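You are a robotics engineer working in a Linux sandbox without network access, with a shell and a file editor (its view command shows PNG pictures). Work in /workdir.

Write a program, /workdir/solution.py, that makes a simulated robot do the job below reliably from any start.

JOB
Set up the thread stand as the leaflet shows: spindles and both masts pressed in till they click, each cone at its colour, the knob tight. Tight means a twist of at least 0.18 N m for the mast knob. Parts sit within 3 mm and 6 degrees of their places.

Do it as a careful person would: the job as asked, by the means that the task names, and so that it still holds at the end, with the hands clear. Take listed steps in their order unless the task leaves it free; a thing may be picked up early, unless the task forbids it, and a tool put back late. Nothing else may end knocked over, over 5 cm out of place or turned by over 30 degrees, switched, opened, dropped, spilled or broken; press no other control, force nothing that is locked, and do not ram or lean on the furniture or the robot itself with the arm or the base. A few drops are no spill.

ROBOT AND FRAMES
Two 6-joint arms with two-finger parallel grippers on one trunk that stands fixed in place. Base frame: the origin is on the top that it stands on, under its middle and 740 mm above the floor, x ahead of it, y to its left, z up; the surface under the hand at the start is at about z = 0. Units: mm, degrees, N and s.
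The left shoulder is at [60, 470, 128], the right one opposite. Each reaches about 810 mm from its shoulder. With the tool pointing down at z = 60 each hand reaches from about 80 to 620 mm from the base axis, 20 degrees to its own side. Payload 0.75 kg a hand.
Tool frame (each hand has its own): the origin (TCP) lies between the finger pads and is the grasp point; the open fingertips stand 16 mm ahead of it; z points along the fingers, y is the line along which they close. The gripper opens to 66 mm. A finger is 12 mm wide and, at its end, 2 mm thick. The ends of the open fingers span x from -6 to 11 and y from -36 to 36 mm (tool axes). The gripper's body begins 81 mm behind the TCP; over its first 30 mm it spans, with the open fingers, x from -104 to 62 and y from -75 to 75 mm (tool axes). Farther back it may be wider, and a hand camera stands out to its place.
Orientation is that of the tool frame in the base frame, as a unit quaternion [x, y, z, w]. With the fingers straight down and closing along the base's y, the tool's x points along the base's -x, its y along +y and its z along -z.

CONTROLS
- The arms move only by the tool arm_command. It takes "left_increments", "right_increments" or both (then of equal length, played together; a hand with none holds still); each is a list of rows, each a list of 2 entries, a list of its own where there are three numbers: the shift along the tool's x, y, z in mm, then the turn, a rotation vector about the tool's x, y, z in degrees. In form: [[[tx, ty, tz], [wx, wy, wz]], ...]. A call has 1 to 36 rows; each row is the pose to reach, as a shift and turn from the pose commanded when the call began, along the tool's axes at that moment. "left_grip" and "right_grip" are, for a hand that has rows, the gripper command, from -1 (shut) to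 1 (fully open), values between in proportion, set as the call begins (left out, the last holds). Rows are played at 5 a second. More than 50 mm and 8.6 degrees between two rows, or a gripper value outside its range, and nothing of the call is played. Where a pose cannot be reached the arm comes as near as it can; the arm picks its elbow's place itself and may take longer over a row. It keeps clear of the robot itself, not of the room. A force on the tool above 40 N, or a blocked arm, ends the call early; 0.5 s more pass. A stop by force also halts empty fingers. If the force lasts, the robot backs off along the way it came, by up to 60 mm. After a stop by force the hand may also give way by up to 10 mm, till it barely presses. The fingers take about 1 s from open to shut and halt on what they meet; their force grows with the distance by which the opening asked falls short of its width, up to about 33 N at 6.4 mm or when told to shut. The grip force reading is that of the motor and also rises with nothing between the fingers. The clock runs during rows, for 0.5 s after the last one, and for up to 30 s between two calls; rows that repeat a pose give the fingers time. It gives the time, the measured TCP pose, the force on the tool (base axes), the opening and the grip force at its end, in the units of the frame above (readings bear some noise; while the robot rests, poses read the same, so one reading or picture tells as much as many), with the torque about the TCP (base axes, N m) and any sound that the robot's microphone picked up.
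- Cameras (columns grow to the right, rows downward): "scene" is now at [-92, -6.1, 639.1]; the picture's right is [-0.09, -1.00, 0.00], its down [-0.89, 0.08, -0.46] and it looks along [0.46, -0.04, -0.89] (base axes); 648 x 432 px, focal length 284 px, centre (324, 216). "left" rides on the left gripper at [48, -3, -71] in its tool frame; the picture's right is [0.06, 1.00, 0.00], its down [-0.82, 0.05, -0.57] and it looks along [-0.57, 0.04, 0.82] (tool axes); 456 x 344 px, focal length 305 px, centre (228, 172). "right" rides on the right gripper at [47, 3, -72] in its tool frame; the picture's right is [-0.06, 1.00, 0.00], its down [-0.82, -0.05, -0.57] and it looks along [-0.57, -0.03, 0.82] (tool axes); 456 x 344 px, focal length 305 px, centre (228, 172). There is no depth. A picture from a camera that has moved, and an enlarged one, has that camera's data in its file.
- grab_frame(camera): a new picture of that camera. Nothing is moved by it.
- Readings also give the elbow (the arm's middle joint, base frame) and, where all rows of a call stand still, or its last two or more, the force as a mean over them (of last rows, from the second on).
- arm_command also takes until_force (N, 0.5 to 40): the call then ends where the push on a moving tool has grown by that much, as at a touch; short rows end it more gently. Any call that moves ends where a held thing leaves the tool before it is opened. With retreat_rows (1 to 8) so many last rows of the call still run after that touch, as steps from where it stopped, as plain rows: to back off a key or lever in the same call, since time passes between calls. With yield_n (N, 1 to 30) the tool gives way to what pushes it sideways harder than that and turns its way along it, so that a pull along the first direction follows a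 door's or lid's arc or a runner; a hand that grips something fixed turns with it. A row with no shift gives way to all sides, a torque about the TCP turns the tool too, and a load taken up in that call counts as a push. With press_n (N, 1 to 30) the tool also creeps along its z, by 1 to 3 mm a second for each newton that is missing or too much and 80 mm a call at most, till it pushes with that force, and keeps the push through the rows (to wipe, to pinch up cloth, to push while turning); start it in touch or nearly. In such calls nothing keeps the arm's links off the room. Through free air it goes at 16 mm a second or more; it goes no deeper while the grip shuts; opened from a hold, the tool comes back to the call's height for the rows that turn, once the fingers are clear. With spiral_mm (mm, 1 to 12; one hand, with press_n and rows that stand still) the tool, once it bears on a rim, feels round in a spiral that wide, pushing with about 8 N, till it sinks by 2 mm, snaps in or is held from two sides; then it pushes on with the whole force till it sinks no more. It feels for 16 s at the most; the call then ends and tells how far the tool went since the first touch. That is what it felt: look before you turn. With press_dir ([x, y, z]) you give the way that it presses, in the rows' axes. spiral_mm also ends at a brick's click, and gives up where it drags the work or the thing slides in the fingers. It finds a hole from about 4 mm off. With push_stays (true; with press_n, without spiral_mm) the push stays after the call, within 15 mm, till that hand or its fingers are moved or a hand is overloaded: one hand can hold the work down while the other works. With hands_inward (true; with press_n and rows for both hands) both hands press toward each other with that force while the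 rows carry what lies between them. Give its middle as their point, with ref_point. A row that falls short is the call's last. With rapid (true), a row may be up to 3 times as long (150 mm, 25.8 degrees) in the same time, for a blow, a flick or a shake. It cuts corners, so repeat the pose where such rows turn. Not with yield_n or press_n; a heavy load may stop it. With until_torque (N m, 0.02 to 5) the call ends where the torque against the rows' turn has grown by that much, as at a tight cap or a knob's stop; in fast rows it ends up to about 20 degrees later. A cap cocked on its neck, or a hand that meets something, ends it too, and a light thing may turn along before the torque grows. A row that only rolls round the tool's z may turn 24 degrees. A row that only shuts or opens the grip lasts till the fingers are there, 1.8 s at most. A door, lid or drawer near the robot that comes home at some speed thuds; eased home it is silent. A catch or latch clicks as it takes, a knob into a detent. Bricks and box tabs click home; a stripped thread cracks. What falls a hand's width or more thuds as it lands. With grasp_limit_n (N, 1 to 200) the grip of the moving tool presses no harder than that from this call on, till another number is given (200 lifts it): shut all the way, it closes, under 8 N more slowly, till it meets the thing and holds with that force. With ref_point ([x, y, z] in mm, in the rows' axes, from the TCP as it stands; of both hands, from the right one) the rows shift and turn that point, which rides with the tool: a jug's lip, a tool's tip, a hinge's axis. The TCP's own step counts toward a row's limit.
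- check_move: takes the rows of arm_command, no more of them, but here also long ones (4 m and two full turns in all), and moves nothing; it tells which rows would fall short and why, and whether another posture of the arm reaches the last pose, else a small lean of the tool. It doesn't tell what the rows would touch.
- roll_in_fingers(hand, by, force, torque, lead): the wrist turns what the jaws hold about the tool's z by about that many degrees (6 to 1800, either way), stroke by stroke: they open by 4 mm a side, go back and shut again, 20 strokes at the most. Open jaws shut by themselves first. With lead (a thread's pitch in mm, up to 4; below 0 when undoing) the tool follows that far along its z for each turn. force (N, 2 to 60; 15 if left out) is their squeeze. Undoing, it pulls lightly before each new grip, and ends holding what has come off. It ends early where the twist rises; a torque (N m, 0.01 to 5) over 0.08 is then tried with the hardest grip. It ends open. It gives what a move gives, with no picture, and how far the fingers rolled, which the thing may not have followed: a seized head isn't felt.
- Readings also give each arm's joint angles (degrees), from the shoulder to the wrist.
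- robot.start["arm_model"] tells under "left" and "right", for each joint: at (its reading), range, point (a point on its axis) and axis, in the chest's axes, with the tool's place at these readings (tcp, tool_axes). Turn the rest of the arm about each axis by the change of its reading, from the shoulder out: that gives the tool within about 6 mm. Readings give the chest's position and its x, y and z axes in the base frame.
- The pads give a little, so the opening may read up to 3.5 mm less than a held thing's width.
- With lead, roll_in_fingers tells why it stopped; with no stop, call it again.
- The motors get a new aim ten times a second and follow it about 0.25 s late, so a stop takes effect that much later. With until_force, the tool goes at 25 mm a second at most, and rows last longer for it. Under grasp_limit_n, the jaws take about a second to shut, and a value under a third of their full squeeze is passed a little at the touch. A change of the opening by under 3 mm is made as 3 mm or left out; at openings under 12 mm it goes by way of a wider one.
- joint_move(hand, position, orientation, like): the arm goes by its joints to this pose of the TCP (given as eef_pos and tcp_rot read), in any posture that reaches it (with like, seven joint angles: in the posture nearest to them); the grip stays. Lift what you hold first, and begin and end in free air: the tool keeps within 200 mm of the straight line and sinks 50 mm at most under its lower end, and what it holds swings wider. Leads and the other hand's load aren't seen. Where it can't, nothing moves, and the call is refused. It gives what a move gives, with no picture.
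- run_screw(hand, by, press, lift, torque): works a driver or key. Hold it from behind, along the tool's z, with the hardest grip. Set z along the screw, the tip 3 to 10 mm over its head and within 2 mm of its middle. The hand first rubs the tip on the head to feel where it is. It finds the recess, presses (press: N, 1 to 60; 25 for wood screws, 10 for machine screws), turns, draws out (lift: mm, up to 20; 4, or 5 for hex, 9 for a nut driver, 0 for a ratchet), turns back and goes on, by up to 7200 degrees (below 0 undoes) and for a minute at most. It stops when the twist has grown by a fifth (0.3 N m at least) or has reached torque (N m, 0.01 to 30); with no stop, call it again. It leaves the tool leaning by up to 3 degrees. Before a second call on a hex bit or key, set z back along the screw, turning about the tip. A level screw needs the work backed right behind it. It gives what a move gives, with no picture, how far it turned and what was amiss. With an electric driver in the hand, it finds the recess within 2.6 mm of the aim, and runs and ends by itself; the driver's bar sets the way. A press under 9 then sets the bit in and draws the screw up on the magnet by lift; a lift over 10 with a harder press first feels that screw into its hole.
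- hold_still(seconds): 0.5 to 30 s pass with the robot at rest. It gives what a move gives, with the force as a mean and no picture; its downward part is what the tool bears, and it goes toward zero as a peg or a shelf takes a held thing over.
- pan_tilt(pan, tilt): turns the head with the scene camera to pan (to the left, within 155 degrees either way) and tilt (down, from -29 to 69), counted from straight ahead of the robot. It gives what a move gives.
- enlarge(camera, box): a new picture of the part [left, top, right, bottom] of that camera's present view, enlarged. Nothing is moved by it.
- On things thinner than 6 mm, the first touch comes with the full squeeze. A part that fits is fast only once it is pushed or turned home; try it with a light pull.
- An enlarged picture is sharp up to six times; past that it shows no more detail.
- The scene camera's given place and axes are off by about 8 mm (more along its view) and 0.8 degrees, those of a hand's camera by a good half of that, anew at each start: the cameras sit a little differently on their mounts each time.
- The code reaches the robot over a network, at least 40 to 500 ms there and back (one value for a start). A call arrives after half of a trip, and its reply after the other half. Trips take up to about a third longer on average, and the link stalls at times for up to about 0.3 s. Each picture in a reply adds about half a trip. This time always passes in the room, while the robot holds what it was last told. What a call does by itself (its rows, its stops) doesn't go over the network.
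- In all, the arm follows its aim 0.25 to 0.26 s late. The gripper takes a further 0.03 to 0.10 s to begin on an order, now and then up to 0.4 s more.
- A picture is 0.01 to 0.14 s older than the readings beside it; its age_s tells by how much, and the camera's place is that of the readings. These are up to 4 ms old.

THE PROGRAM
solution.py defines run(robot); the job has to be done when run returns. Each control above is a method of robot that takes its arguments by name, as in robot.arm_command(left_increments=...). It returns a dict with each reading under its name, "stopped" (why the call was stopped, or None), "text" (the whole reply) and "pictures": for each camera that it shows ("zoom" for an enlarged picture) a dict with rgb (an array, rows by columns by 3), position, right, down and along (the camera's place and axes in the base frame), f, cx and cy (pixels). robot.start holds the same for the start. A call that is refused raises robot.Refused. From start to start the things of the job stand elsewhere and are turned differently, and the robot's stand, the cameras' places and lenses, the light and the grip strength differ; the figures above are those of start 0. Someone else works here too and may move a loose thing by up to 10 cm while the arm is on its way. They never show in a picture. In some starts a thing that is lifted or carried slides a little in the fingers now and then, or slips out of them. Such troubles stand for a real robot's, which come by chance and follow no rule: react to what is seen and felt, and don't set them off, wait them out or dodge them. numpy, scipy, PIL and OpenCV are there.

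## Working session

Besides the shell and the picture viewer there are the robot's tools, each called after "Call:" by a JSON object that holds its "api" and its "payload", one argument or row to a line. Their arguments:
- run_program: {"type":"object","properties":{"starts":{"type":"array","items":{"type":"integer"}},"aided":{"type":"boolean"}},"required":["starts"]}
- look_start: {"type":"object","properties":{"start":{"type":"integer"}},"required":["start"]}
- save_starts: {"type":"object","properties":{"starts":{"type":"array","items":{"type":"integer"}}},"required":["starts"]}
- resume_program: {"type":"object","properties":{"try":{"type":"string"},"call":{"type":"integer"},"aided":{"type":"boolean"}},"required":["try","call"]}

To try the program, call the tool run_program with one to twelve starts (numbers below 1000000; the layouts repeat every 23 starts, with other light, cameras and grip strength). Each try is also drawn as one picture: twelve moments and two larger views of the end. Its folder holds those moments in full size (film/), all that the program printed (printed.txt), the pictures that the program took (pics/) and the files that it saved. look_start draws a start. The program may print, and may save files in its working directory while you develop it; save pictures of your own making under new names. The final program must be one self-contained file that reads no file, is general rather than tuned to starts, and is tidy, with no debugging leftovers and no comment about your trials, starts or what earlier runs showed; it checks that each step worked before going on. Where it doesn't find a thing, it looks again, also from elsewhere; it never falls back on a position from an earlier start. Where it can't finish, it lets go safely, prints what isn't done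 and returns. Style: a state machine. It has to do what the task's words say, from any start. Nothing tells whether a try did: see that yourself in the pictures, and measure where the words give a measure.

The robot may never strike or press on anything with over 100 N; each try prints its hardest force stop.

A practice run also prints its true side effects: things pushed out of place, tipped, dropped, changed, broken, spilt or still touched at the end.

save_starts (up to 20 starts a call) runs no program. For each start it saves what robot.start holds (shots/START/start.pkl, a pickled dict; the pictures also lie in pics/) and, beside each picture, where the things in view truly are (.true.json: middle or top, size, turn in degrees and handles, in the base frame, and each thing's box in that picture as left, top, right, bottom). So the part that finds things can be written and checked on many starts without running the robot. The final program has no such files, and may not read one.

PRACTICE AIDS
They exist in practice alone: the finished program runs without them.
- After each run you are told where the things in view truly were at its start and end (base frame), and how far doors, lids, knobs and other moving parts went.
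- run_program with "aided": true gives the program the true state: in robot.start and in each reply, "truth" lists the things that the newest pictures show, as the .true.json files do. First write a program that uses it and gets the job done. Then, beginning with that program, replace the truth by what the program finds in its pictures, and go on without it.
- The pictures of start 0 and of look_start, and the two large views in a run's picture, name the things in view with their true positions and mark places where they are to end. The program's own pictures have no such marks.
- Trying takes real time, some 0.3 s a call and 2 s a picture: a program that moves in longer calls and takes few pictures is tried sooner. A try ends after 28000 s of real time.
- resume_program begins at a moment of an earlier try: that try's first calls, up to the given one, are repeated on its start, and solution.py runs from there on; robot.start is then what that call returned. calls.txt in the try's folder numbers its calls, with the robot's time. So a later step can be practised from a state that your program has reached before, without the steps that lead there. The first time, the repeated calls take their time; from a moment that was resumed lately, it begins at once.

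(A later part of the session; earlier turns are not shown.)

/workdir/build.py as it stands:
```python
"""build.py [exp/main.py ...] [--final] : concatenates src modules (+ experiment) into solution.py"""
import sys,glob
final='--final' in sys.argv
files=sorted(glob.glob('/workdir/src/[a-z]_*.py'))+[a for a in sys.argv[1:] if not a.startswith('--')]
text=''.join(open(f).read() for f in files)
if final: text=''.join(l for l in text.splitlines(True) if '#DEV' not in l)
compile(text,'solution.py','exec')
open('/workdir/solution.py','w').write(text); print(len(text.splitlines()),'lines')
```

```bash
cd /workdir && python3 build.py --final && python3 unused.py; awk 'length>120' solution.py | wc -l; grep -n -i -E "DEV|log\(|note\(|pickle|TRACE|open\(|truth|start [0-9]|trial" solution.py; sed -n 1,500p solution.py
```

```text
2676 lines
def __str__ 1123
undefined set()
0
231:            self.blurred[sigma] = np.log(cv2.GaussianBlur(self.rgb.astype("f4"), (0, 0), sigma) + 30)
284:        light = np.log(cv2.GaussianBlur(self.rgb.astype("f4"), (0, 0), 1.2) + 10)
1226:    trials = [(score, T, shape) for rest, shape in rests
1228:    return sorted(trials, key=lambda trial: -trial[0])
1233:    trials = rummage(view, kind.rests, centre, span)
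1234:    best = trials[:3] + [trial for trial in trials[3:] if trial[2] == kind.shape][:1]
1259:        trials = []
1265:                trials.append((score + more, T, shape))
1266:        for _, guess, shape in sorted(trials, key=lambda trial: -trial[0])[:8]:
"""Sets up the overlock thread stand as its leaflet shows.

The program finds the parts with the scene camera, calibrates both arms on the stand's
base, slides the base to where the arms can work on it, and fits the parts in the
leaflet's order. Lengths are in mm and angles in radians; poses are 4 x 4 matrices.
"""
import functools
import itertools
from dataclasses import dataclass

import cv2
import numpy as np
from scipy.spatial.transform import Rotation

DEG = np.pi / 180
UP = np.array([0.0, 0.0, 1.0])
HANDS = ("left", "right")


class Setback(Exception):
    """A step did not work; the state machine looks again and has another go."""


# A picture or a pose that the geometry cannot cope with counts as a setback too.
SETBACKS = (Setback, ValueError, TypeError, LookupError, cv2.error)


# ---------------------------------------------------------------- geometry

def turn(rotvec):
    return cv2.Rodrigues(np.array(rotvec, float))[0]


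def rotvec(R):
    return Rotation.from_matrix(R[:3, :3]).as_rotvec()


def rot_z(a):
    c, s = np.cos(a), np.sin(a)
    return np.array([[c, -s, 0], [s, c, 0], [0, 0, 1]])


def rot_y(a):
    c, s = np.cos(a), np.sin(a)
    return np.array([[c, 0, s], [0, 1, 0], [-s, 0, c]])


def pose(p=(0, 0, 0), R=np.eye(3)):
    T = np.eye(4)
    T[:3, :3], T[:3, 3] = R, p
    return T


def flat(x, y, yaw=0.0, z=0.0):
    return pose((x, y, z), rot_z(yaw))


def inv(T):
    return pose(-T[:3, :3].T @ T[:3, 3], T[:3, :3].T)


def apply(T, points):
    return np.asarray(points, float) @ T[:3, :3].T + T[:3, 3]


def shifted(T, by):
    return pose(by) @ T


def nudge(x):
    """The pose of a shift x[:3] and a rotation vector x[3:]."""
    return pose(x[:3], turn(x[3:]))


def twist(T):
    return np.r_[T[:3, 3], rotvec(T)]


def yaw_of(T):
    return np.arctan2(T[1, 0], T[0, 0])


def lean_of(T):
    return np.arccos(np.clip(T[2, 2], -1, 1))


def wrap(a, period=2 * np.pi):
    return (a + period / 2) % period - period / 2


def norm(v):
    return np.linalg.norm(v, axis=-1)


def gap(A, B):
    """Distance between two poses, seen from above."""
    return norm(A[:2, 3] - B[:2, 3])


def effort(A, B):
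    """The length of a move, with a degree of turn counted as 4 mm."""
    cosine = np.clip((np.sum(A[:3, :3] * B[:3, :3]) - 1) / 2, -1, 1)
    return max(norm(A[:3, 3] - B[:3, 3]), 4 * np.arccos(cosine) / DEG)


def between(A, B, shares):
    turned = rotvec(inv(A) @ B)
    return [pose(A[:3, 3] + s * (B[:3, 3] - A[:3, 3]), A[:3, :3] @ turn(s * turned)) for s in shares]


def straight(A, B, step):
    """Poses on the straight way from A to B, slowing down at both ends."""
    n = int(1.5 * effort(A, B) / step) + 1
    return between(A, B, (1 - np.cos(np.pi * np.arange(1, n + 1) / n)) / 2)


def tool_down(p, heading, tilt=0.0):
    """The tool at p, its camera looking along heading, its fingers tilted that way."""
    return pose(p, rot_z(heading) @ rot_y(np.pi - tilt))


def heading_of(T):
    return np.arctan2(-T[0, 1], T[1, 1])


# ---------------------------------------------------------------- arm kinematics

SHOULDER = {"left": np.array([60.0, 470.0, 128.0]), "right": np.array([60.0, -470.0, 128.0])}
UPPER_ARM = np.array([59.55, 0.0, 300.0])
FOREARM, HAND = 300.0, 199.73
JOINT_LOW = np.array([-150, -70, 24, -120, 12, -163]) * DEG
JOINT_HIGH = np.array([150, 66, 168, 120, 120, 163]) * DEG


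def links(hand, q):
    """Where the upper arm's corner, the elbow and the wrist are, and the tool's pose."""
    R = rot_z(q[0]) @ rot_y(q[1])
    corner = SHOULDER[hand] + R[:, 2] * UPPER_ARM[2]
    elbow = SHOULDER[hand] + R @ UPPER_ARM
    R = R @ rot_y(q[2])
    wrist = elbow + R[:, 2] * FOREARM
    R = R @ rot_z(q[3]) @ rot_y(q[4]) @ rot_z(q[5])
    return corner, elbow, wrist, pose(wrist + R[:, 2] * HAND, R)


def forward(hand, q):
    return links(hand, q)[3]


def difference(T, S):
    """The shift and the turn from S to T, in the base's axes."""
    return np.r_[(T - S)[:3, 3], rotvec(T @ inv(S))]


def jacobian(hand, q):
    return np.transpose([difference(forward(hand, q + dq), forward(hand, q)) for dq in 1e-5 * np.eye(6)]) / 1e-5


def inverse(hand, T):
    """Joint angles for a tool pose, elbow up; None beyond the arm's reach."""
    w = T[:3, 3] - T[:3, 2] * HAND - SHOULDER[hand]
    upper, d = norm(UPPER_ARM), norm(w)
    if not 20 < d < upper + FOREARM:
        return None
    bend = np.arctan2(UPPER_ARM[0], UPPER_ARM[2])
    waist = np.arctan2(w[1], w[0])
    shoulder = (np.arctan2(norm(w[:2]), w[2]) - bend
                - np.arccos((upper ** 2 + d ** 2 - FOREARM ** 2) / (2 * upper * d)))
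    elbow = np.pi + bend - np.arccos((upper ** 2 + FOREARM ** 2 - d ** 2) / (2 * upper * FOREARM))
    M = (rot_z(waist) @ rot_y(shoulder + elbow)).T @ T[:3, :3]
    return np.array([waist, shoulder, elbow, np.arctan2(M[1, 2], M[0, 2]),
                     np.arccos(np.clip(M[2, 2], -1, 1)), np.arctan2(M[2, 1], -M[2, 0])])


def joint_room(q):
    """How far each joint is from the ends of its range, and the arm from folding onto itself."""
    folded = 0.22 * q[1] + q[2] + 0.3 * q[4] * np.cos(q[3])
    return np.r_[np.minimum(q - JOINT_LOW, JOINT_HIGH - q), 167 * DEG - folded]


def joint_margin(q):
    return -np.pi if q is None else joint_room(q).min()


def joint_friction(hand, q):
    """How far each joint sags under its aim, and how far it trails it when it moves."""
    _, elbow, wrist, T = links(hand, q)
    out = rot_z(q[0])[:, 0]
    reach = [(p - SHOULDER[hand]) @ out for p in (elbow, wrist, T[:3, 3])]
    load = np.dot(reach, [0.0091, 0.0084, 0.0029])
    sag = np.array([0, -0.1 - 0.174 * load, -0.33, 0, -0.4 * (reach[2] - reach[1]) / 300, 0])
    trail = np.array([0.09, 0.55 + 0.082 * abs(load), 0.42, 0.11, 0.21, 0.15])
    return sag * DEG, trail * DEG


# ---------------------------------------------------------------- fitting outlines to pictures

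# What tells a thing's side of an edge from the other side, as weights on log R, G, B.
BRIGHT = np.ones(3) / 3
DARK = -BRIGHT
GREY = np.array([0.55, -1.95, 1.4])     # against the table's green and the rack's wood, lit or in shadow
BLACK = GREY + 0.4 * DARK
SHINY = GREY + 0.7 * BRIGHT
RED = np.array([0.7, -0.7, 0.0])
ANY = np.zeros(3)

# Log red and log blue over green, less those of the table.
TABLE_CHROMA = np.float32([-0.24, -0.12])
COLOURS = {"table": (0, 0), "white": (0.2, 0.08), "black": (0.2, 0.08), "wood": (0.5, -0.2), "red": (1.0, 0.1),
           "orange": (0.8, -0.36), "teal": (-0.5, 0.17), "purple": (0.53, 0.7), "yellow": (0.3, -0.8)}
NEAREST_COLOUR = np.argmin([norm(np.dstack(np.mgrid[-64:64, -64:64]) / 50 - c) for c in COLOURS.values()], 0)


class View:
    """A picture, with the pose that its camera reported and the pose that it really had.

    cover holds for each pixel the height below which something else hides what is there.
    """

    def __init__(self, picture, camera):
        self.camera, self.rgb, self.f = camera, picture["rgb"], picture["f"]
        u, _, vt = np.linalg.svd(np.array([picture[k] for k in ("right", "down", "along")]).T)
        self.reported = self.pose = pose(picture["position"], u @ vt)
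        self.centre = np.array([picture["cx"], picture["cy"]])
        self.size = np.array(self.rgb.shape[1::-1])
        self.cover = np.full(self.rgb.shape[:2], -np.inf, "f4")
        self.blurred = {}

    def soft(self, sigma):
        if sigma not in self.blurred:
            self.blurred[sigma] = np.log(cv2.GaussianBlur(self.rgb.astype("f4"), (0, 0), sigma) + 30)
        return self.blurred[sigma]

    def pixels(self, in_camera):
        return in_camera[..., :2] / np.maximum(in_camera[..., 2:], 1) * self.f + self.centre

    def project(self, points):
        return self.pixels(apply(inv(self.pose), points))

    def rays(self, uv):
        xy = (np.asarray(uv, float) - self.centre) / self.f
        return np.concatenate([xy, np.ones_like(xy[..., :1])], -1) @ self.pose[:3, :3].T

    def on_plane(self, uv, z):
        """The points at height z that these pixels show."""
        rays = self.rays(uv)
        return self.pose[:3, 3] + rays * (z - self.pose[2, 3]) / np.minimum(rays[..., 2:], -1e-3)

    def at(self, image, uv):
        i = np.clip(uv, 0, self.size - 1).astype(int)
        return image[i[..., 1], i[..., 0]]

    def sees(self, uv, z):
        return ((uv > 3) & (uv < self.size - 3)).all(-1) & (z > self.at(self.cover, uv))

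    def hide(self, points, top=np.inf, margin=2.5):
        """Covers what lies behind a convex body with these corners, up to the height top."""
        c = apply(inv(self.pose), points)
        c = c[c[:, 2] > 15]
        if len(c) > 2:
            hull, mask = cv2.convexHull(self.pixels(c).astype("i4")), np.zeros(self.cover.shape, "u1")
            cv2.fillConvexPoly(mask, hull, 1)
            cv2.polylines(mask, [hull], True, 1, int(2 * margin * self.f / np.median(c[:, 2])) + 2)
            v, u = np.nonzero(mask)
            rays, middle = self.rays(np.c_[u, v]), points[:, :2].mean(0)
            away = max(norm(middle - self.pose[:2, 3]) - norm(points[:, :2] - middle).max(), 0)
            met = self.pose[2, 3] + away * rays[:, 2] / (norm(rays[:, :2]) + 1e-9)
            self.cover[v, u] = np.maximum(self.cover[v, u], np.minimum(met, top))

    def news(self, earlier=None):
        """The pixels near uncovered edges, but for those that an earlier view from the same place has too."""
        busy = self.cover == -np.inf
        for image in (self.soft(1.5), self.soft(1.5) - (earlier.soft(1.5) if earlier else 0)):
            slope = norm(np.dstack(np.gradient(image, axis=(0, 1))))
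            busy &= slope > 3.5 * np.median(slope)
        return cv2.dilate((cv2.blur(busy.astype("f4"), (11, 11)) > 0.25).astype("u1"), np.ones((9, 9))) > 0

    def sample(self, uv, sigma):
        return sample(self.soft(sigma), uv)

    def colours(self):
        """For each pixel, its place in COLOURS, judged against the table's green."""
        light = np.log(cv2.GaussianBlur(self.rgb.astype("f4"), (0, 0), 1.2) + 10)
        chroma = light[..., ::2] - light[..., 1:2]
        green = (chroma.mean(-1) < -0.12) & (np.abs(chroma[..., 0] - chroma[..., 1]) < 0.3)
        chroma -= np.median(chroma[green], 0) if green.sum() > 500 else TABLE_CHROMA
        steps = np.clip(chroma * 50 + 64.5, 0, 127).astype("u1")
        colours = NEAREST_COLOUR[steps[..., 0], steps[..., 1]]
        table, level = (colours == 0).astype("f4"), light.mean(-1)
        near = [cv2.blur(cv2.blur(a, (121, 121)), (121, 121)) for a in (level * table, table)]
        around = (near[0] + 0.01 * np.median(level)) / (near[1] + 0.01)
        colours[(colours == 1) & (level < around - 0.25)] = 2
        colours[(colours == 0) & (level < around - 0.55)] = 2
        return colours

    def shows(self, colour, points):
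        """Which of these points are in view, and which of those have this colour."""
        c = apply(inv(self.pose), points)
        uv = self.pixels(c)
        seen = self.sees(uv, np.asarray(points)[..., 2]) & (c[..., 2] > 20)
        return seen, seen & (self.at(self.colours, uv) == list(COLOURS).index(colour))


def sample(image, uv):
    points = (uv - 0.5).astype("f4").reshape(-1, 2)
    padded = np.pad(points, ((0, 256 - len(points) % 256), (0, 0))).reshape(-1, 256, 2)
    values = cv2.remap(image, padded, None, cv2.INTER_LINEAR, borderMode=cv2.BORDER_REPLICATE)
    return values.reshape((-1,) + image.shape[2:])[:len(points)].reshape(uv.shape[:-1] + image.shape[2:])


class Outline:
    """Points on the edges of a thing that can be seen from eye, in the thing's frame, as is up."""

    def __init__(self, eye, up):
        self.eye, self.up, self.rows = eye, up, []

    def add(self, points, along, outward, contrast, shown=True):
        rows = np.hstack(np.broadcast_arrays(points, along, outward, contrast))
        self.rows.append(rows[np.broadcast_to(shown, len(rows))])

    def line(self, a, b, outward, contrast, n):
        a, b = np.array(a, float), np.array(b, float)
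        steps = (np.arange(n)[:, None] + 0.7) / (n + 0.4)
        self.add(a + (b - a) * steps, (b - a) / norm(b - a), outward, contrast)

    def ring(self, centre, radius, contrast, n, facing=(-2, 2)):
        """A level circle, as far as its cosine towards the eye lies within facing."""
        a = np.arange(n) * 2 * np.pi / n
        out = np.c_[np.cos(a), np.sin(a), np.zeros(n)]
        points = np.add(centre, radius * out)
        cosine = ((self.eye - points) * out).sum(1) / norm(self.eye - points)
        self.add(points, np.cross(UP, out), out, contrast, (cosine > facing[0]) & (cosine < facing[1]))

    def flanks(self, r0, z0, r1, z1, contrast, n):
        """The two silhouette lines of a cone round the z axis."""
        cosine = (r0 + (r1 - r0) / (z1 - z0) * (self.eye[2] - z0)) / (norm(self.eye[:2]) + 1e-9)
        if abs(cosine) < 0.95:
            for side in (-1, 1):
                out = rot_z(np.arctan2(self.eye[1], self.eye[0]) + side * np.arccos(cosine))[:, 0]
                self.line(out * r0 + UP * z0, out * r1 + UP * z1, out, contrast, n)

    def rectangle(self, centre, half, contrast, spacing, near=True, far=True):
        """A level rectangle; near and far choose the sides that face the eye or face away."""
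        for axis, side in itertools.product((0, 1), (-1, 1)):
            out, along = np.eye(3)[axis] * side, np.eye(3)[1 - axis] * half[1 - axis]
            middle = np.add(centre, out * half[axis])
            if near if (self.eye - middle) @ out > 0 else far:
                n = max(3, round(2 * half[1 - axis] / spacing))
                self.line(middle - along, middle + along, out, contrast, n)

    def post(self, half, z0, z1, contrast, n):
        """The two silhouette edges of an upright square bar."""
        for sx, sy in itertools.product((-1, 1), (-1, 1)):
            if (self.eye[0] * sx > half) != (self.eye[1] * sy > half):
                out = np.array([sx, sy, 0.0])
                self.line(out * half + UP * z0, out * half + UP * z1, out, contrast, n)

    def silhouette(self, sections, contrast, spacing):
        """The border of a body that runs through these rings of corners, seen from any side."""
        ahead = sections.mean((0, 1)) - self.eye
        axes = np.linalg.svd(ahead[None])[2][1:].T

        def seen(points):
            return ((points - self.eye) @ axes / ((points - self.eye) @ ahead)[:, None] * (ahead @ ahead)).astype("f4")
        hulls = [corners[cv2.convexHull(seen(corners), returnPoints=False)[:, 0]]
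                 for corners in np.concatenate([sections[:-1], sections[1:]], 1)]
        borders = [seen(hull) for hull in hulls]
        for hull, border in zip(hulls, borders):
            ends = np.cumsum(norm(np.roll(border, -1, 0) - border))
            steps = np.arange(spacing / 2, ends[-1], spacing)
            i = np.searchsorted(ends, steps)
            along = (np.roll(hull, -1, 0) - hull)[i]
            points = hull[i] + along * (1 - (ends[i] - steps) / np.diff(ends, prepend=0)[i])[:, None]
            out = np.cross(along, points - self.eye)
            out *= (np.sign((out * (points - hull.mean(0))).sum(1)) / norm(out))[:, None]
            free = [all(cv2.pointPolygonTest(border, p, False) < 0 for border in borders)
                    for p in seen(points + 0.7 * out).tolist()]
            self.add(points, along / norm(along)[:, None], out, contrast, np.array(free, bool))


def outline_in(view, shape, T):
    """A shape's edge points at pose T that the view shows: points, pixels, normals, contrasts."""
    M = inv(view.pose) @ T
    outline = Outline(inv(M)[:3, 3], T[2, :3])
    shape(outline)
    points, along, out, contrast = np.split(np.vstack(outline.rows), 4, axis=1)
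    in_camera = apply(M, points)
    uv = view.pixels(in_camera)
    normal = (view.pixels(apply(M, points + 0.1 * along)) - uv)[:, ::-1] * [1, -1]
    normal /= norm(normal)[:, None] + 1e-9
    normal *= np.where(((view.pixels(apply(M, points + 0.1 * out)) - uv) * normal).sum(1) < 0, -1, 1)[:, None]
    shown = view.sees(uv, apply(T, points)[:, 2]) & (in_camera[:, 2] > 20)
    return points[shown], uv[shown], normal[shown], contrast[shown]


def edge_strength(step, contrast):
    return np.where(contrast.any(-1), (step * contrast).sum(-1), 0.58 * norm(step))


def nearest_edges(view, uv, normal, contrast, reach):
    """How far along each normal the best edge lies, in pixels, and how strong it is."""
    step = 1.0 if reach <= 6 else 2.0 if reach <= 16 else 3.0
    t = np.arange(-np.ceil(reach / step) - 2, np.ceil(reach / step) + 3) * step
    across = (normal[:, ::-1] * [1, -1])[:, None, None] * (np.array([-1.5, 0, 1.5]) * step)[:, None]
    profile = view.sample(uv[:, None, None] + normal[:, None, None] * t[:, None, None] + across, 0.7 * step).mean(2)
    s = edge_strength(profile[:, :-2] - profile[:, 2:], contrast[:, None])
    middle, t = s[:, 1:-1], t[2:-2]
    peak = (middle >= s[:, :-2]) & (middle > s[:, 2:]) & (middle > 0)
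    i = np.arange(len(uv))
    j = np.argmax(np.where(peak, np.sqrt(np.abs(middle)) * np.exp(-0.5 * (t / reach) ** 2), -1), 1)
    a, b, c = s[i, j], s[i, j + 1], s[i, j + 2]
    offset = t[j] + step * np.clip(0.5 * (a - c) / np.minimum(a - 2 * b + c, -1e-9), -0.5, 0.5)
    return offset, np.where(peak[i, j], b, 0)


class Fit:
    """A shape's pose fitted to the edges in some views, starting from a guess.

    quality is the share of the outline in view that was found, faint edges counting less,
    count the number of points found, and information the inverse covariance of the pose.
    """

    def __init__(self, views, shape, guess, spread, reaches=(12, 8, 5, 3, 2, 2), faint=0.03):
        self.shape, self.pose = shape, guess
        self.quality, self.count, self.information = 0.0, 0, np.zeros((6, 6))
        moved = np.zeros(6)
        for reach in reaches:
            rows = np.vstack([self.measure(view, reach) for view in views])
            shown = len(rows)
            rows = rows[rows[:, 7] > faint]
            if len(rows) < 6:
                self.quality, self.count = 0.0, 0
                return
            J, offset, trust = rows[:, :6] @ spread, rows[:, 6], np.minimum(rows[:, 7] / (4 * faint), 1)
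            step = np.zeros(6)
            for scale in np.maximum(reach / np.array([2, 3, 4, 5]), 0.5):
                weight = trust / (1 + ((offset - J @ step) / scale) ** 2) ** 2 / (2 * scale) ** 2
                step = np.linalg.solve(J.T @ (J * weight[:, None]) + np.eye(6), J.T @ (weight * offset) - moved)
            moved += step
            self.pose = self.pose @ nudge(spread @ step)
            found = np.abs(offset - J @ step) < 0.6 * max(reach, 2)
            self.count, self.quality = int(found.sum()), np.sqrt(trust[found]).sum() / shown
            self.information = rows[:, :6].T @ (rows[:, :6] * weight[:, None])

    def measure(self, view, reach):
        points, uv, normal, contrast = outline_in(view, self.shape, self.pose)
        if not len(points):
            return np.zeros((0, 8))
        M = inv(view.pose) @ self.pose
        c = apply(M, points)
        g = np.c_[normal, -(normal * c[:, :2]).sum(1) / c[:, 2]] * view.f / c[:, 2:] @ M[:3, :3]
        return np.c_[g, np.cross(points, g), np.transpose(nearest_edges(view, uv, normal, contrast, reach))]


def spread(shift, rise=0.0, lean=0.0, yaw=0.0, pivot=0.0):
    """How far a pose may be off in its own axes, leaning about a point at height pivot."""
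    modes = np.diag(np.r_[np.broadcast_to(shift, 2), rise, np.broadcast_to(lean, 2), yaw].astype(float))
    modes[:3, 3:] = np.cross(UP * pivot, modes[3:, 3:].T).T
    return modes


def search(view, shape, T, spans, about=None, step=3.0, count=1, cap=0.25):
    """The poses near T at which a shape's outline meets the most edges, with their scores.

    spans tells how far it may be shifted along and turned about the axes of the frame about.
    """
    about = T if about is None else about
    outline = outline_in(view, shape, T)
    points, uv, normal, contrast = (column[::len(column) // 130 + 1] for column in outline)
    if len(uv) < 8:
        return [(T, -1.0)]
    local, to_camera = apply(inv(about) @ T, points), inv(view.pose) @ about
    travels = np.array([np.median(norm(view.pixels(apply(to_camera @ nudge(x), local)) - uv)) for x in np.diag(spans)])
    while np.prod(2 * np.round(travels / step) + 1) > 12000:
        step *= 1.15
    steps = [np.arange(-n, n + 1) / max(n, 1) for n in np.round(travels / step)]
    nudges = np.array(list(itertools.product(*steps))) * spans
    moved = local @ Rotation.from_rotvec(-nudges[:, 3:]).as_matrix() + nudges[:, None, :3]
    at, half, sigma = view.pixels(apply(to_camera, moved)), normal * step * 0.8, round(0.7 * step, 1)
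    strength = edge_strength(view.sample(at - half, sigma) - view.sample(at + half, sigma), contrast)
    scores = (np.clip(strength, -cap / 3, cap) * view.sees(at, apply(T, points)[:, 2])).mean(1) / cap
    best = []
    for _ in range(count):
        i = scores.argmax()
        best.append((about @ nudge(nudges[i]) @ inv(about) @ T, scores[i]))
        scores[np.abs(((at - at[i]) * normal).sum(-1)).mean(1) < 1.5 * step] = -1
    return best


def locate(view, shape, guess, spans, loose, about=None):
    """The best fit of a shape, tried at the guess and at the likeliest poses within spans of it."""
    starts = [guess] + [T for T, _ in search(view, shape, guess, spans, about, count=4)]
    fits = [Fit([view], shape, T, loose, reaches=(6, 4, 3, 2, 2)) for T in starts]
    expected = 0.7 * len(outline_in(view, shape, guess)[0])
    for fit in fits:
        fit.quality *= min(1, (len(outline_in(view, shape, fit.pose)[0]) + 1) / (expected + 1))
    return max(fits, key=lambda fit: fit.quality - 0.002 * effort(fit.pose, guess))
```

```bash
cd /workdir && sed -n 500,1110p solution.py
```

```text
# ---------------------------------------------------------------- the parts

# Each part's frame lies in the middle of its underside. The base's x runs along its row of seats.
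SEATS = {"orange": -145.0, "teal": -60.0, "purple": 60.0, "yellow": 145.0}
SEAT_RADIUS, SEAT_TOP, PLATE_TOP, SOCKET_TOP = 28.0, 23.2, 11.3, 39.0
TAG_Y = -41.2


def base_shape(o):
    for x in SEATS.values():
        o.ring((x, 0, SEAT_TOP), SEAT_RADIUS, BRIGHT, 28)
        o.ring((x, 0, SEAT_TOP - 0.5), 3.64, DARK, 10, facing=(-0.2, 2))
        o.rectangle((x, TAG_Y, PLATE_TOP), (19.6, 7.1), ANY, 5)
    o.rectangle((0, -3.45, PLATE_TOP), (184.25, 48.05), BRIGHT, 9, near=False)
    o.rectangle((0, 0, SOCKET_TOP), (14.2, 14.2), BRIGHT, 6)
    o.rectangle((0, 0, SOCKET_TOP), (7.9, 7.9), DARK, 4)


def rack_shape(o):
    o.rectangle((0, 0, 25), (97, 20), RED, 5, near=False)
    o.rectangle((0, 0, 0), (97, 20), RED, 5, far=False)


def spindle_shape(o):
    if o.eye[2] - 87 > 0.45 * norm(o.eye[:2]):
        o.ring((0, 0, 87), 3.5, GREY if norm(o.eye - UP * 87) > 75 else ANY, 28)
    else:
        o.flanks(5.8, 81, 3.5, 87, ANY, 3)
        o.ring((0, 0, 87), 3.5, ANY, 8, facing=(-2, -0.3))
    o.ring((0, 0, 10), 5.8, ANY, 16, facing=(0.1, 2))
    o.flanks(5.8, 14, 5.8, 78, ANY, 8)


def holder_shape(o):
    o.ring((0, 0, 32), 6.4, DARK, 16)
    o.ring((0, 0, 32), 13.2, BLACK, 24, facing=(-2, -0.4))
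    o.ring((0, 0, 32), 13.2, BRIGHT, 16, facing=(-0.1, 2))
    o.ring((0, 0, 4), 23.9, BLACK, 40, facing=(-0.3, 0))
    o.ring((0, 0, 0), 23.9, BLACK, 40, facing=(0, 2))


def cone_shape(o):
    o.ring((0, 0, 86.5), 12.8, BRIGHT, 28, facing=(0.15, 2))
    if o.eye[2] - 95 < 0.3 * norm(o.eye[:2]):
        return CONE.silhouette(o)
    o.ring((0, 0, 95), 12.8, BRIGHT, 28, facing=(-2, 0))
    o.ring((0, 0, 95), 8.8, DARK, 24)
    o.ring((0, 0, 82.7), 21.3, ANY, 32, facing=(-2, -0.2))
    o.ring((0, 0, 7), 29.8, ANY, 32, facing=(0, 2))
    o.flanks(29.8, 8, 21.8, 78, ANY, 14)


def mast_shape(o):
    o.rectangle((0, 0, 158), (4.7, 4.7), GREY, 1.5)
    o.rectangle((0, 0, 141), (7.7, 7.7), GREY, 2, far=False)
    o.post(7.7, 5, 141, ANY, 20)
    o.rectangle((0, 0, 0), (7.7, 7.7), ANY, 3, far=False)


def extension_shape(o):
    o.ring((0, 0, 115), 1.9, ANY, 16, facing=(-2, -0.1))
    o.flanks(2.7, 108, 2.7, 113, ANY, 3)
    o.rectangle((0, 0, 104), (4.7, 4.7), ANY, 1.5, far=False)
    o.rectangle((0, 0, 90), (7.6, 7.6), GREY, 2, far=False)
    o.post(7.6, 45, 90, ANY, 8)
    o.rectangle((0, 0, 26.4), (7.7, 7.7), BRIGHT, 2, far=False)
    o.rectangle((0, 0, 0), (9.2, 9.2), BLACK, 2.5, far=False)
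    o.post(9.2, 0, 20, BLACK, 5)


def bar_shape(o):
    o.rectangle((0, 0, 14), (160, 11.6), BLACK, 6, near=False)
    o.rectangle((0, 0, 0), (160, 11.6), BLACK, 6, far=False)
    o.rectangle((0, 0, 13.3), (5.15, 5.15), DARK, 2.5)
    for x in SEATS.values():
        o.ring((x, 0, 14.7), 6.9, BRIGHT, 14)
        o.ring((x, 0, 14.7), 2.8, DARK, 8)


def edgewise_bar_shape(o):
    eye = o.eye - UP * 7
    for y, z in itertools.product((-1, 1), (-1, 1)):
        if (eye[1] * y > 11.6) != (eye[2] * z > 7):
            o.line((-160, 11.6 * y, 7 + 7 * z), (160, 11.6 * y, 7 + 7 * z), (0, y, z), BLACK, 40)
    for side in (-1, 1):
        y = 11.6 * np.sign(eye[1]) * np.sign(160 - eye[0] * side)
        o.line((160 * side, y, 0), (160 * side, y, 14), (side, 0, 0), BLACK, 8)
    for x in SEATS.values():
        if abs(eye[2]) > 7 + 0.25 * norm(eye - (x, 0, 0)):
            o.ring((x, 0, 7 + 7.3 * np.sign(eye[2])), 6.9, BRIGHT, 14)


def knob_shape(o):
    o.ring((0, 0, 16), 15, RED, 32, facing=(-2, 0))
    o.ring((0, 0, 0.7), 15, RED, 32, facing=(0.05, 2))
    o.ring((0, 0, 18), 13.06, ANY, 32)


def upturned_knob_shape(o):
    KNOB.silhouette(o)
    o.ring((0, 0, 0), 3, DARK, 32)


def finger_corners(opening, side):
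    """A finger's corners as the hand's camera sees them, from its outer side round its tip."""
    corners = np.array([[15.97, 15.29, -20], [9.56, 1.22, 11.76], [6.7, -1.46, 11.76],
                        [0.68, -1.5, 11.33], [-9.71, 1.12, -20]])
    return (corners + [0, opening / 2, 0]) * [1, side, 1]


def open_fingers_shape(o):
    for side in (-1, 1):
        outer, tip, front, back, inner = finger_corners(66, side)
        o.line(tip, outer, (1, 0, 1), DARK, 20)
        o.line(front, back, (0, -side, 0), DARK, 8)
        o.line(back, inner, (0, -side, 0), DARK, 20)


def block(half_x, half_y, bottom, top, x=0.0, y=0.0, radius=0.0):
    """A solid: an upright box, widened all round by radius."""
    return x, y, half_x, half_y, radius, bottom, top


def rod(radius, bottom, top, x=0.0, y=0.0):
    return block(0, 0, bottom, top, x, y, radius)


@functools.cache
def skin(solid, spacing=12.0):
    """Points all over a solid's sides."""
    x, y, half_x, half_y, radius, bottom, top = solid
    if radius:
        a = np.linspace(0, 2 * np.pi, max(8, int(7 * radius / spacing)), endpoint=False)
        rim = radius * np.c_[np.cos(a), np.sin(a)]
    else:
        xs, ys = (np.linspace(-h, h, int(2 * h / spacing) + 2) for h in (half_x, half_y))
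        rim = np.array([(u, v) for u in xs for v in ys if abs(u) == half_x or abs(v) == half_y])
    heights = np.linspace(bottom, top, int((top - bottom) / (2 * spacing)) + 2)
    return np.array([(x + u, y + v, z) for z in heights for u, v in rim])


@dataclass(eq=False)
class Kind:
    """A kind of thing: how it looks, and for a part how it is held and where it goes."""

    name: str
    shape: object
    solids: tuple
    patch: tuple = None     # the solid that shows the thing's colour
    profile: tuple = None   # its half width at some heights
    contrast: tuple = None  # what sets it off from its background
    sides: int = 0          # turns about z that leave it the same; 0 for a round thing
    grip: float = 0.0       # height of the fingers' hold on it
    width: float = 0.0      # its width there
    tilts: tuple = None     # how far the hand may be tilted on it, backward and forward
    entry: float = 0.0      # its height over the table where it meets its place on the stand
    seat: float = 0.0       # and where it is home
    drop: float = 4.0       # it may be let go this far above its seat

    def skin(self):
        return np.vstack([skin(solid) for solid in self.solids])

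    @property
    def height(self):
        return max(solid[-1] for solid in self.solids)

    def sections(self):
        a = np.arange(self.sides or 24) * 2 * np.pi / (self.sides or 24) + np.pi / 4
        rim = np.c_[np.cos(a), np.sin(a), 0 * a] * (np.sqrt(2) if self.sides else 1)
        return np.array([rim * half + UP * z for half, z in self.profile])

    def silhouette(self, o):
        """Its shape when it has fallen over. The sides of a square part mirror the table; only its upper face shows."""
        corners = np.argsort(self.sections[0] @ o.up)[-2 if self.sides else 0:]
        o.silhouette(self.sections[:, corners], self.contrast, 1.6 + self.height / 80)

    def lying(self):
        """Its pose on its side, with its middle over the origin and its top towards x."""
        half, z = np.transpose(self.profile)
        height, slope = min((np.max(half * np.cos(s) + (z - self.height / 2) * np.sin(s)), s)
                            for s in np.arange(0, 30, 0.5) * DEG)
        return pose(UP * height, rot_y(np.pi / 2 + slope)) @ pose(-UP * self.height / 2)

    def rests(self):
        """The poses in which it can come to rest at the origin, each with its shape there."""
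        rests = [(T, self.shape) for T in turned_round(max(2 * self.solids[0][2], 30), self.sides or np.inf)]
        if self.profile:
            rests += [(T @ self.lying, self.silhouette) for T in turned_round(max(self.height, 48))]
        if self is BAR:
            rests += [(T @ EDGEWISE, edgewise_bar_shape) for T, _ in rests]
        return rests + [(UPTURNED, upturned_knob_shape)] * (self is KNOB)

    def tumbles(self):
        """Likewise for when it has come down on something else, at any slant."""
        tumbles = []
        for lean in np.array([0, 13, 27, 50, 72, 90, 108]) * DEG if self.profile else ():
            slanted = pose(R=rot_y(lean)) @ pose(-UP * self.height / 2)
            slanted = shifted(slanted, -UP * apply(slanted, self.sections)[..., 2].min())
            tumbles += [(T @ slanted, self.shape if lean < 30 * DEG else self.silhouette)
                        for T in turned_round(max(self.height, 64) * np.sin(lean))]
        return tumbles


def turned_round(size, sides=1):
    """Turns about z, so close together that no heading of a thing of this size is missed."""
    period = 2 * np.pi / sides
    return [flat(0, 0, yaw) for yaw in np.linspace(0, period, int(period * size / 14) + 1, endpoint=False)]


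BASE = Kind("base", base_shape,
            (block(185, 48.5, 0, PLATE_TOP, y=-3.5), block(14.2, 14.2, 0, SOCKET_TOP),
             *[rod(SEAT_RADIUS, 0, SEAT_TOP, x) for x in SEATS.values()]),
            patch=block(185, 48.5, 11, 12, y=-3.5), sides=1)
RACK = Kind("rack", rack_shape, (block(97, 20, 0, 25),), patch=block(97, 20, 5, 24), sides=2)
SPINDLE = Kind("spindle", spindle_shape, (rod(5.8, 0, 87),),
               profile=((3.6, 0), (3.6, 10), (5.8, 10), (5.8, 81), (3.5, 87)), contrast=SHINY,
               grip=64, width=11.6, tilts=(-20 * DEG, 20 * DEG), entry=SEAT_TOP, seat=12.7)
HOLDER = Kind("cone holder", holder_shape, (rod(24, 0, 5), rod(17.5, 5, 32)), patch=rod(17, 2, 28),
              profile=((23.9, 0), (23.9, 4), (18, 4), (15, 30), (13.2, 32)), contrast=BLACK,
              grip=18, width=33.5, tilts=(-15 * DEG, 30 * DEG), entry=99.7, seat=SEAT_TOP, drop=20)
CONE = Kind("cone", cone_shape, (rod(30, 0, 30), rod(27.2, 30, 60), rod(23.8, 60, 83), rod(12.8, 83, 95)),
            profile=((23, 0), (23, 7), (29.5, 7), (21.3, 82), (12.8, 85.5), (12.8, 95)), contrast=ANY,
            patch=rod(23, 8, 70), grip=66, width=47, tilts=(-40 * DEG, 50 * DEG), entry=99.7, seat=26, drop=22)
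MAST = Kind("lower mast", mast_shape, (block(8, 8, 0, 141), block(5, 5, 141, 158)), sides=4,
            profile=((7.8, 0), (7.8, 141), (4.8, 141), (4.8, 158)), contrast=ANY,
            grip=125, width=15.5, tilts=(-20 * DEG, 20 * DEG), entry=SOCKET_TOP, seat=12, drop=10)
EXTENSION = Kind("mast extension", extension_shape,
                 (block(9.5, 9.5, 0, 24), block(7.8, 7.8, 24, 90), block(5, 5, 90, 104), rod(3, 104, 115)),
                 profile=((9.3, 0), (9.3, 22), (7.7, 22), (7.7, 90), (4.8, 90), (4.8, 104), (2.6, 104), (2.6, 115)),
                 contrast=ANY, patch=rod(9, 2, 20), sides=4,
                 grip=68, width=15.3, tilts=(-20 * DEG, 20 * DEG), entry=170, seat=151.5)
BAR = Kind("guide bar", bar_shape, (block(160, 11.6, 0, 14.7),), patch=block(160, 11.6, 7, 14), sides=2,
           grip=9.5, width=23.2, tilts=(-15 * DEG, 15 * DEG), entry=266.5, seat=241.5, drop=5.5)
KNOB = Kind("knob", knob_shape, (rod(15, 0, 18),), patch=rod(14, 3, 17),
            profile=((15, 0), (15, 16), (13, 18)), contrast=RED,
            grip=12, width=29, tilts=(-30 * DEG, 30 * DEG), entry=266.5, seat=261)

ORDER = (SPINDLE, HOLDER, CONE, MAST, EXTENSION, BAR, KNOB)
CLICK_IN = (SPINDLE, MAST, EXTENSION)
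UPTURNED = pose(UP * KNOB.height, rot_y(np.pi))                 # the knob upside down
EDGEWISE = pose((0, 7, 12), turn((np.pi / 2, 0, 0)))            # the guide bar on its edge

# Where the spindles and the lower mast stand in their rack, along it and up.
RACK_SLOTS = [(SPINDLE, x, 15.0) for x in (-77.0, -39.0, -1.0, 37.0)] + [(MAST, 77.0, 4.0)]


# ---------------------------------------------------------------- the hand

PAD = np.array([2.5, 0.0, 9.0])     # where the fingers hold a thing, in the tool's frame
TIPS = np.array([3.0, 0.0, 16.0])   # where the shut fingers end
RAIL = block(24, 56, -120, -78)     # the fingers slide along it

# Points all over the hand but for its fingers: rail, wrist, camera and the housing opposite it.
PALM = np.vstack([skin(solid) for solid in (
    RAIL, block(12, 56, -120, -78), rod(34, -200, -120), block(20, 14, -95, -62, x=44),
    block(41, 24, -145, -85, x=-65), block(41, 12, -145, -85, x=-65))])


def finger_points(opening, side, back=-78.0):
    """Points all over a finger, from its tip to so far behind the TCP."""
    points = []
    for z in np.linspace(16, back, int((16 - back) / 12) + 1):
        s = (16 - z) / 94
        for x, y in itertools.product(np.linspace(-2 - 26 * s, 9.5 + 18 * s, 2 + int(4 * s)),
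                                      np.linspace(-1.5 + 7 * s, 1.5 + 40 * s, 2 + int(2.9 * s))):
            points.append((x, side * (opening / 2 + y), z))
    return np.array(points)


@functools.cache
def hand_points(opening):
    return np.vstack([PALM, finger_points(opening, -1), finger_points(opening, 1)])


# ---------------------------------------------------------------- calibration

class Calibration:
    """Estimates how the cameras and joints differ from their readings, and where the base is.

    Every picture of the base or of the open fingers gives that thing's pose relative to
    the camera; one least-squares problem makes all of them agree.
    """

    SCENE = slice(0, 6)
    JOINTS = {"left": slice(6, 12), "right": slice(18, 24)}
    MOUNT = {"left": slice(12, 18), "right": slice(24, 30)}
    PRIOR = np.r_[9, 9, 12, [0.8 * DEG] * 3,
                  np.tile(np.r_[np.array([1.2, 0.5, 0.5, 3, 2, 2]) * DEG, 4, 4, 4, [0.45 * DEG] * 3], 2)]
    NOISE = np.r_[0.3, 0.3, 0.4, [0.08 * DEG] * 3]

    def __init__(self, start):
        self.x = np.zeros(len(self.PRIOR))
        self.sightings = []
        self.reported_mount = {hand: inv(read_pose(start, hand)) @ View(start["pictures"][hand], hand).reported
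                               for hand in HANDS}

    def offsets(self, hand):
        return self.x[self.JOINTS[hand]]

    def mount(self, hand, x=None):
        return self.reported_mount[hand] @ nudge((self.x if x is None else x)[self.MOUNT[hand]])

    def camera(self, name, reported, x=None):
        """The true pose of a camera that reports this one."""
        x = self.x if x is None else x
        if name == "scene":
            return reported @ nudge(x[self.SCENE])
        q = inverse(name, reported @ inv(self.reported_mount[name]))
        return forward(name, q + x[self.JOINTS[name]]) @ self.mount(name, x)

    def base(self):
        return flat(*self.x[-3:])

    def base_has_moved(self, guess):
        self.x = np.r_[self.x, guess[:2, 3], yaw_of(guess)]

    def misfit(self, x, name, reported, index, camera_in_thing, weights):
        if index is None:
            thing_in_camera = inv(self.mount(name, x))
        else:
            thing_in_camera = inv(self.camera(name, reported, x)) @ flat(*x[index:index + 3])
        return weights @ twist(camera_in_thing @ thing_in_camera)

    def add(self, view, fit, of_base=True):
        H = fit.information
        H = H - H @ np.linalg.solve(H + np.diag(self.NOISE ** -2), H)
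        values, vectors = np.linalg.eigh(H)
        weights = (vectors * np.sqrt(np.maximum(values, 0))).T
        name, index = view.camera, len(self.x) - 3
        sighting = (name, view.reported, index if of_base else None, inv(fit.pose) @ view.pose, weights)
        own = np.r_[self.SCENE] if name == "scene" else np.r_[self.JOINTS[name], self.MOUNT[name]]
        columns = np.r_[own, index:index + 3]
        slopes = [self.misfit(self.x + dx, *sighting) - self.misfit(self.x, *sighting)
                  for dx in 1e-5 * np.eye(len(self.x))[columns]]
        self.sightings.append((sighting, columns, np.transpose(slopes) / 1e-5))
        self.solve()

    def solve(self):
        n = len(self.PRIOR)
        prior = np.r_[self.PRIOR, np.tile([100, 100, 1], (len(self.x) - n) // 3)] ** -2.0
        for round_ in range(6):
            H, g = np.diag(prior), np.r_[prior[:n] * self.x[:n], np.zeros(len(self.x) - n)]
            for sighting, columns, J in self.sightings:
                r = self.misfit(self.x, *sighting)
                weight = 1 / np.sqrt(1 + r @ r / 16) if round_ else 1
                H[np.ix_(columns, columns)] += weight * J.T @ J
                g[columns] += weight * J.T @ r
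            self.x = self.x - np.linalg.solve(H, g)


def read_pose(reading, hand):
    return pose(reading[hand + "_eef_pos"], Rotation.from_quat(reading[hand + "_tcp_rot"]).as_matrix())


# ---------------------------------------------------------------- the robot

class Rig:
    """The robot with its latest readings and its calibration."""

    def __init__(self, robot):
        self.robot, self.reading, self.clicks = robot, robot.start, 0
        self.calibration = Calibration(robot.start)
        self.arms = {hand: Arm(self, hand) for hand in HANDS}

    def call(self, control, **arguments):
        try:
            reply = getattr(self.robot, control)(**arguments)
        except self.robot.Refused as refusal:
            raise Setback(f"{control} was refused: {refusal}")
        if "left_eef_pos" in reply:
            self.reading = reply
        heard = str(reply.get("heard"))
        self.clicks += heard.count("snap") - heard.count("pop")     # a pop is a click undone
        return reply

    def view(self, picture, camera):
        view = View(picture, camera)
        view.pose = self.calibration.camera(camera, view.reported)
        return view

    def overview(self):
        """A sharp picture of the whole table, put together from six enlarged ones."""
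        tiles = [[self.call("enlarge", camera="scene", box=[left, top, left + 216, top + 144])["pictures"]["zoom"]
                  for left in (0, 216, 432)] for top in (60, 204)]
        rgb = np.vstack([np.hstack([tile["rgb"] for tile in row]) for row in tiles])
        return self.view({**tiles[0][0], "rgb": rgb}, "scene")


class Arm:
    """Moves a hand to true poses, allowing for its joints' offsets, sag and friction."""

    STIFFNESS = np.array([200, 350, 350, 100, 150, 50]) * 1000.0    # of the joints, N mm per radian
    STICK = np.array([0.04, 0.12, 0.12, 0.15, 0.12, 0.15]) * DEG    # a joint is not reversed for less
    TOUCH = 5.5                                                     # a greater force is no noise

    def __init__(self, rig, hand):
        self.rig, self.hand, self.joints = rig, hand, (None, None)
        self.resync(0)

    def read(self, what):
        return self.rig.reading[f"{self.hand}_{what}"]

    def read_joints(self):
        """The joint angles that agree best with both the joints' readings and the tool's."""
        if self.joints[0] is not self.rig.reading:
            q = np.delete(self.read("joint angles"), 2) * DEG * ((-1, 1, 1, -1, 1, -1) if self.hand == "left" else 1)
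            weights = 1 / np.repeat([0.08, 0.06 * DEG], 3)
            J = jacobian(self.hand, q) * weights[:, None]
            misfit = difference(read_pose(self.rig.reading, self.hand), forward(self.hand, q)) * weights
            self.joints = self.rig.reading, q + np.linalg.solve(J.T @ J + np.eye(6) / (0.03 * DEG) ** 2, J.T @ misfit)
        return self.joints[1]

    def pose(self):
        return forward(self.hand, self.read_joints() + self.rig.calibration.offsets(self.hand))

    def opening(self):
        return self.read("gripper_width")

    def force(self):
        return np.array(self.read("wrist_force"))

    def touches(self):
        return norm(self.force()) > self.TOUCH

    def look(self, spare=0.0):
        """The hand camera's view with the fingers covered, but for so much more between them."""
        view = self.rig.view(self.rig.call("grab_frame", camera=self.hand)["pictures"][self.hand], self.hand)
        for side in (-1, 1):
            view.hide(apply(self.pose(), finger_points(self.opening() + spare, side, back=-60)), margin=1.0)
        return view

    def hide_in(self, view):
        corner, elbow, wrist, T = links(self.hand, inverse(self.hand, self.pose()))
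        joints = [SHOULDER[self.hand], corner, elbow, wrist]
        for ends in zip(joints, joints[1:]):
            view.hide(np.vstack([end + skin(rod(45, -40, 40)) for end in ends]))
        view.hide(apply(T, hand_points(66)), margin=12)

    def trailing(self):
        """For each joint, how far (-1 to 1) the aim has gone into the friction's dead band."""
        q = self.read_joints()
        sag, band = joint_friction(self.hand, q)
        return np.clip((self.aim - q - sag) / band, -1, 1)

    def aims(self, poses):
        """The joint aims that make the hand pass through these poses, and the last trailing."""
        q, trailing, aims = self.read_joints(), self.trailing(), []
        for T in poses:
            wanted = inverse(self.hand, T)
            if wanted is None:
                raise Setback("a pose is out of reach")
            wanted = wanted - self.rig.calibration.offsets(self.hand)
            way = np.sign(wanted - q)
            moves = np.abs(wanted - q) > self.STICK * (1 - trailing * way) / 2
            q, trailing = np.where(moves, wanted, q), np.where(moves, way, trailing)
            sag, band = joint_friction(self.hand, q)
            aims.append(q + sag + band * trailing)
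        return aims, trailing

    def lead(self, force):
        """How far the aim has to lead the joints for the hand to push with this force."""
        return force @ jacobian(self.hand, self.read_joints())[:3] / self.STIFFNESS

    def command(self, aims, opening=None, **options):
        """Plays joint aims in one call; tells why it was stopped, if it was."""
        to_start = inv(forward(self.hand, self.aim))
        rows = [twist(to_start @ forward(self.hand, aim)) for aim in aims]
        options[self.hand + "_increments"] = [[r[:3].tolist(), (r[3:] / DEG).tolist()] for r in rows]
        if opening is not None:
            options[self.hand + "_grip"] = float(np.clip(opening / 33 - 1, -1, 1))
        stopped = self.rig.call("arm_command", **options)["stopped"]
        self.aim = self.read_joints() if stopped else aims[-1]
        return stopped

    def play(self, aims, opening=None):
        """Plays any number of joint aims, with more between them where a step is too long for a row."""
        rows = [self.aim]
        for aim in aims:
            step = twist(inv(forward(self.hand, rows[-1])) @ forward(self.hand, aim))
            n = int(max(norm(step[:3]) / 46, norm(step[3:]) / (8 * DEG))) + 1
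            rows += list(np.linspace(rows[-1], aim, n + 1)[1:])
        for some in np.array_split(rows[1:] + rows[-1:], (len(rows) + 35) // 36):
            stopped = self.command(some, opening)
            if stopped:
                raise Setback(f"the {self.hand} arm was stopped: {stopped}")

    def resync(self, trailing):
        q = self.read_joints()
        sag, band = joint_friction(self.hand, q)
        self.aim = q + sag + band * trailing

    def glide(self, *route, step=15.0, opening=None):
        """Goes through the poses of a route in straight lines."""
        self.follow([T for A, B in zip((self.pose(), *route), route) for T in straight(A, B, step)], opening)

    def swing(self, T, opening=None):
        """Goes to T with every joint turning evenly."""
        count = int(effort(self.pose(), T) / 30) + 2
        joints = np.linspace(inverse(self.hand, self.pose()), inverse(self.hand, T), count)
        self.follow([forward(self.hand, q) for q in joints[1:]], opening)

    def follow(self, poses, opening=None):
        before = self.read_joints()
        aims, trailing = self.aims(poses)
        self.play(aims, opening)
        if not self.touches():
            went_along = (self.read_joints() - before) * trailing > 0.05 * DEG
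            self.resync(np.where(went_along, trailing, self.trailing()))

    def ease(self, T, hops, back=UP):
        """Comes to T from one side in hops, each of which corrects the error of the one before."""
        for hop in hops:
            self.glide(shifted(T, back * hop), step=6)

    def settle(self, T, within=1.2):
        """Corrects what is left of the error at T, unless the hand touches something."""
        for allowed in np.array([1, 1, 1, 2, 2]) * within:
            if norm(difference(self.pose(), T)[:3] * (1, 1, 0.7)) > allowed and not self.touches():
                self.glide(T, step=6)

    def feel_down(self, most):
        """Goes down in short hops until the hand touches something."""
        start = self.pose()
        for depth in np.arange(2, most + 1, 2):
            if not self.touches():
                self.glide(shifted(start, -UP * depth), step=6)

    def relax(self):
        """Takes the push off the hand where it stands."""
        q = self.read_joints()
        self.play(np.linspace(self.aim, q + joint_friction(self.hand, q)[0], 4)[1:])

    def bear_down(self, force):
        """Leans on what the hand holds, by this much more than the joints' friction takes up."""
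        q, lead = self.read_joints(), self.lead(-UP * force)
        sag, band = joint_friction(self.hand, q)
        self.play(np.linspace(self.aim, q + sag + lead + band * np.clip(lead / (0.1 * DEG), -1, 1), 3)[1:])

    def set_opening(self, opening):
        self.play([self.aim] * 3, opening)
        return self.opening()

    def press(self, forces=(12, 18, 23, 27, 31, 34, 36, 38, 39)):
        """Pushes down harder and harder until there is a click; tells whether there was."""
        clicks, start = self.rig.clicks, self.pose()
        for force in forces:
            strayed = (self.pose() - start)[:3, 3]
            wanted = (self.force() - UP * force) * (0.4, 0.4, 1) - strayed * (1, 1, 0)
            aims = np.linspace(self.aim, self.aim + self.lead(wanted), 5)[[1, 2, 3, 4, 4, 4]]
            stopped = self.command(aims)
            if stopped or self.rig.clicks > clicks or norm(self.pose()[:3, 3] - start[:3, 3]) > 14:
                break
        self.relax()
        return self.rig.clicks > clicks

    def haul(self, poses, force):
        """Passes through poses against about this force, leaning in by as much more as the hand lags.

        It ends early when what it holds begins to work out of the fingers.
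        """
        aims, lean, opening = self.aims(poses)[0], self.lead(force), self.opening()
        for i in range(0, len(poses), 3):
            if self.opening() < opening - 0.5:
                break
            self.play([aim + lean for aim in aims[i:i + 3]])
            lean += 0.7 * (inverse(self.hand, poses[i:i + 3][-1]) - inverse(self.hand, self.pose()))
        self.relax()

    def roll(self, to, step, **options):
        """Turns the last joint alone; tells why it was stopped, if it was."""
        end = np.r_[self.aim[:5], to]
        stopped = self.command(np.linspace(self.aim, end, int(abs(to - self.aim[5]) / step) + 2)[1:], **options)
        self.aim = np.r_[end[:5], self.aim[5]]
        return stopped

    def wring(self, torque):
        """Turns the last joint on by degrees until it twists this hard; tells the most that it did."""
        twists = [0.0]
        while len(twists) < 14 and twists[-1] < torque:
            self.roll(self.aim[5] + DEG, DEG)
            twists.append(self.read("moment")[2])
        return max(twists)


# ---------------------------------------------------------------- what is where

CELL = 3.0
GRID = np.stack(np.meshgrid(np.arange(-60, 780, CELL), np.arange(-630, 690, CELL), indexing="ij"), -1)


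def level(z):
    """The grid of cells over the table, at height z."""
    return np.dstack([GRID, np.full(GRID.shape[:2], float(z))])


def cells(points):
    index = np.clip(np.round((points[..., :2] - GRID[0, 0]) / CELL), 0, np.array(GRID.shape[:2]) - 1).astype(int)
    return index[..., 0], index[..., 1]


def outside(solid, points):
    """How far points lie outside a solid, seen from above."""
    x, y, half_x, half_y, radius = solid[:5]
    return norm(np.maximum(np.abs(points[..., :2] - (x, y)) - (half_x, half_y), 0)) - radius
```

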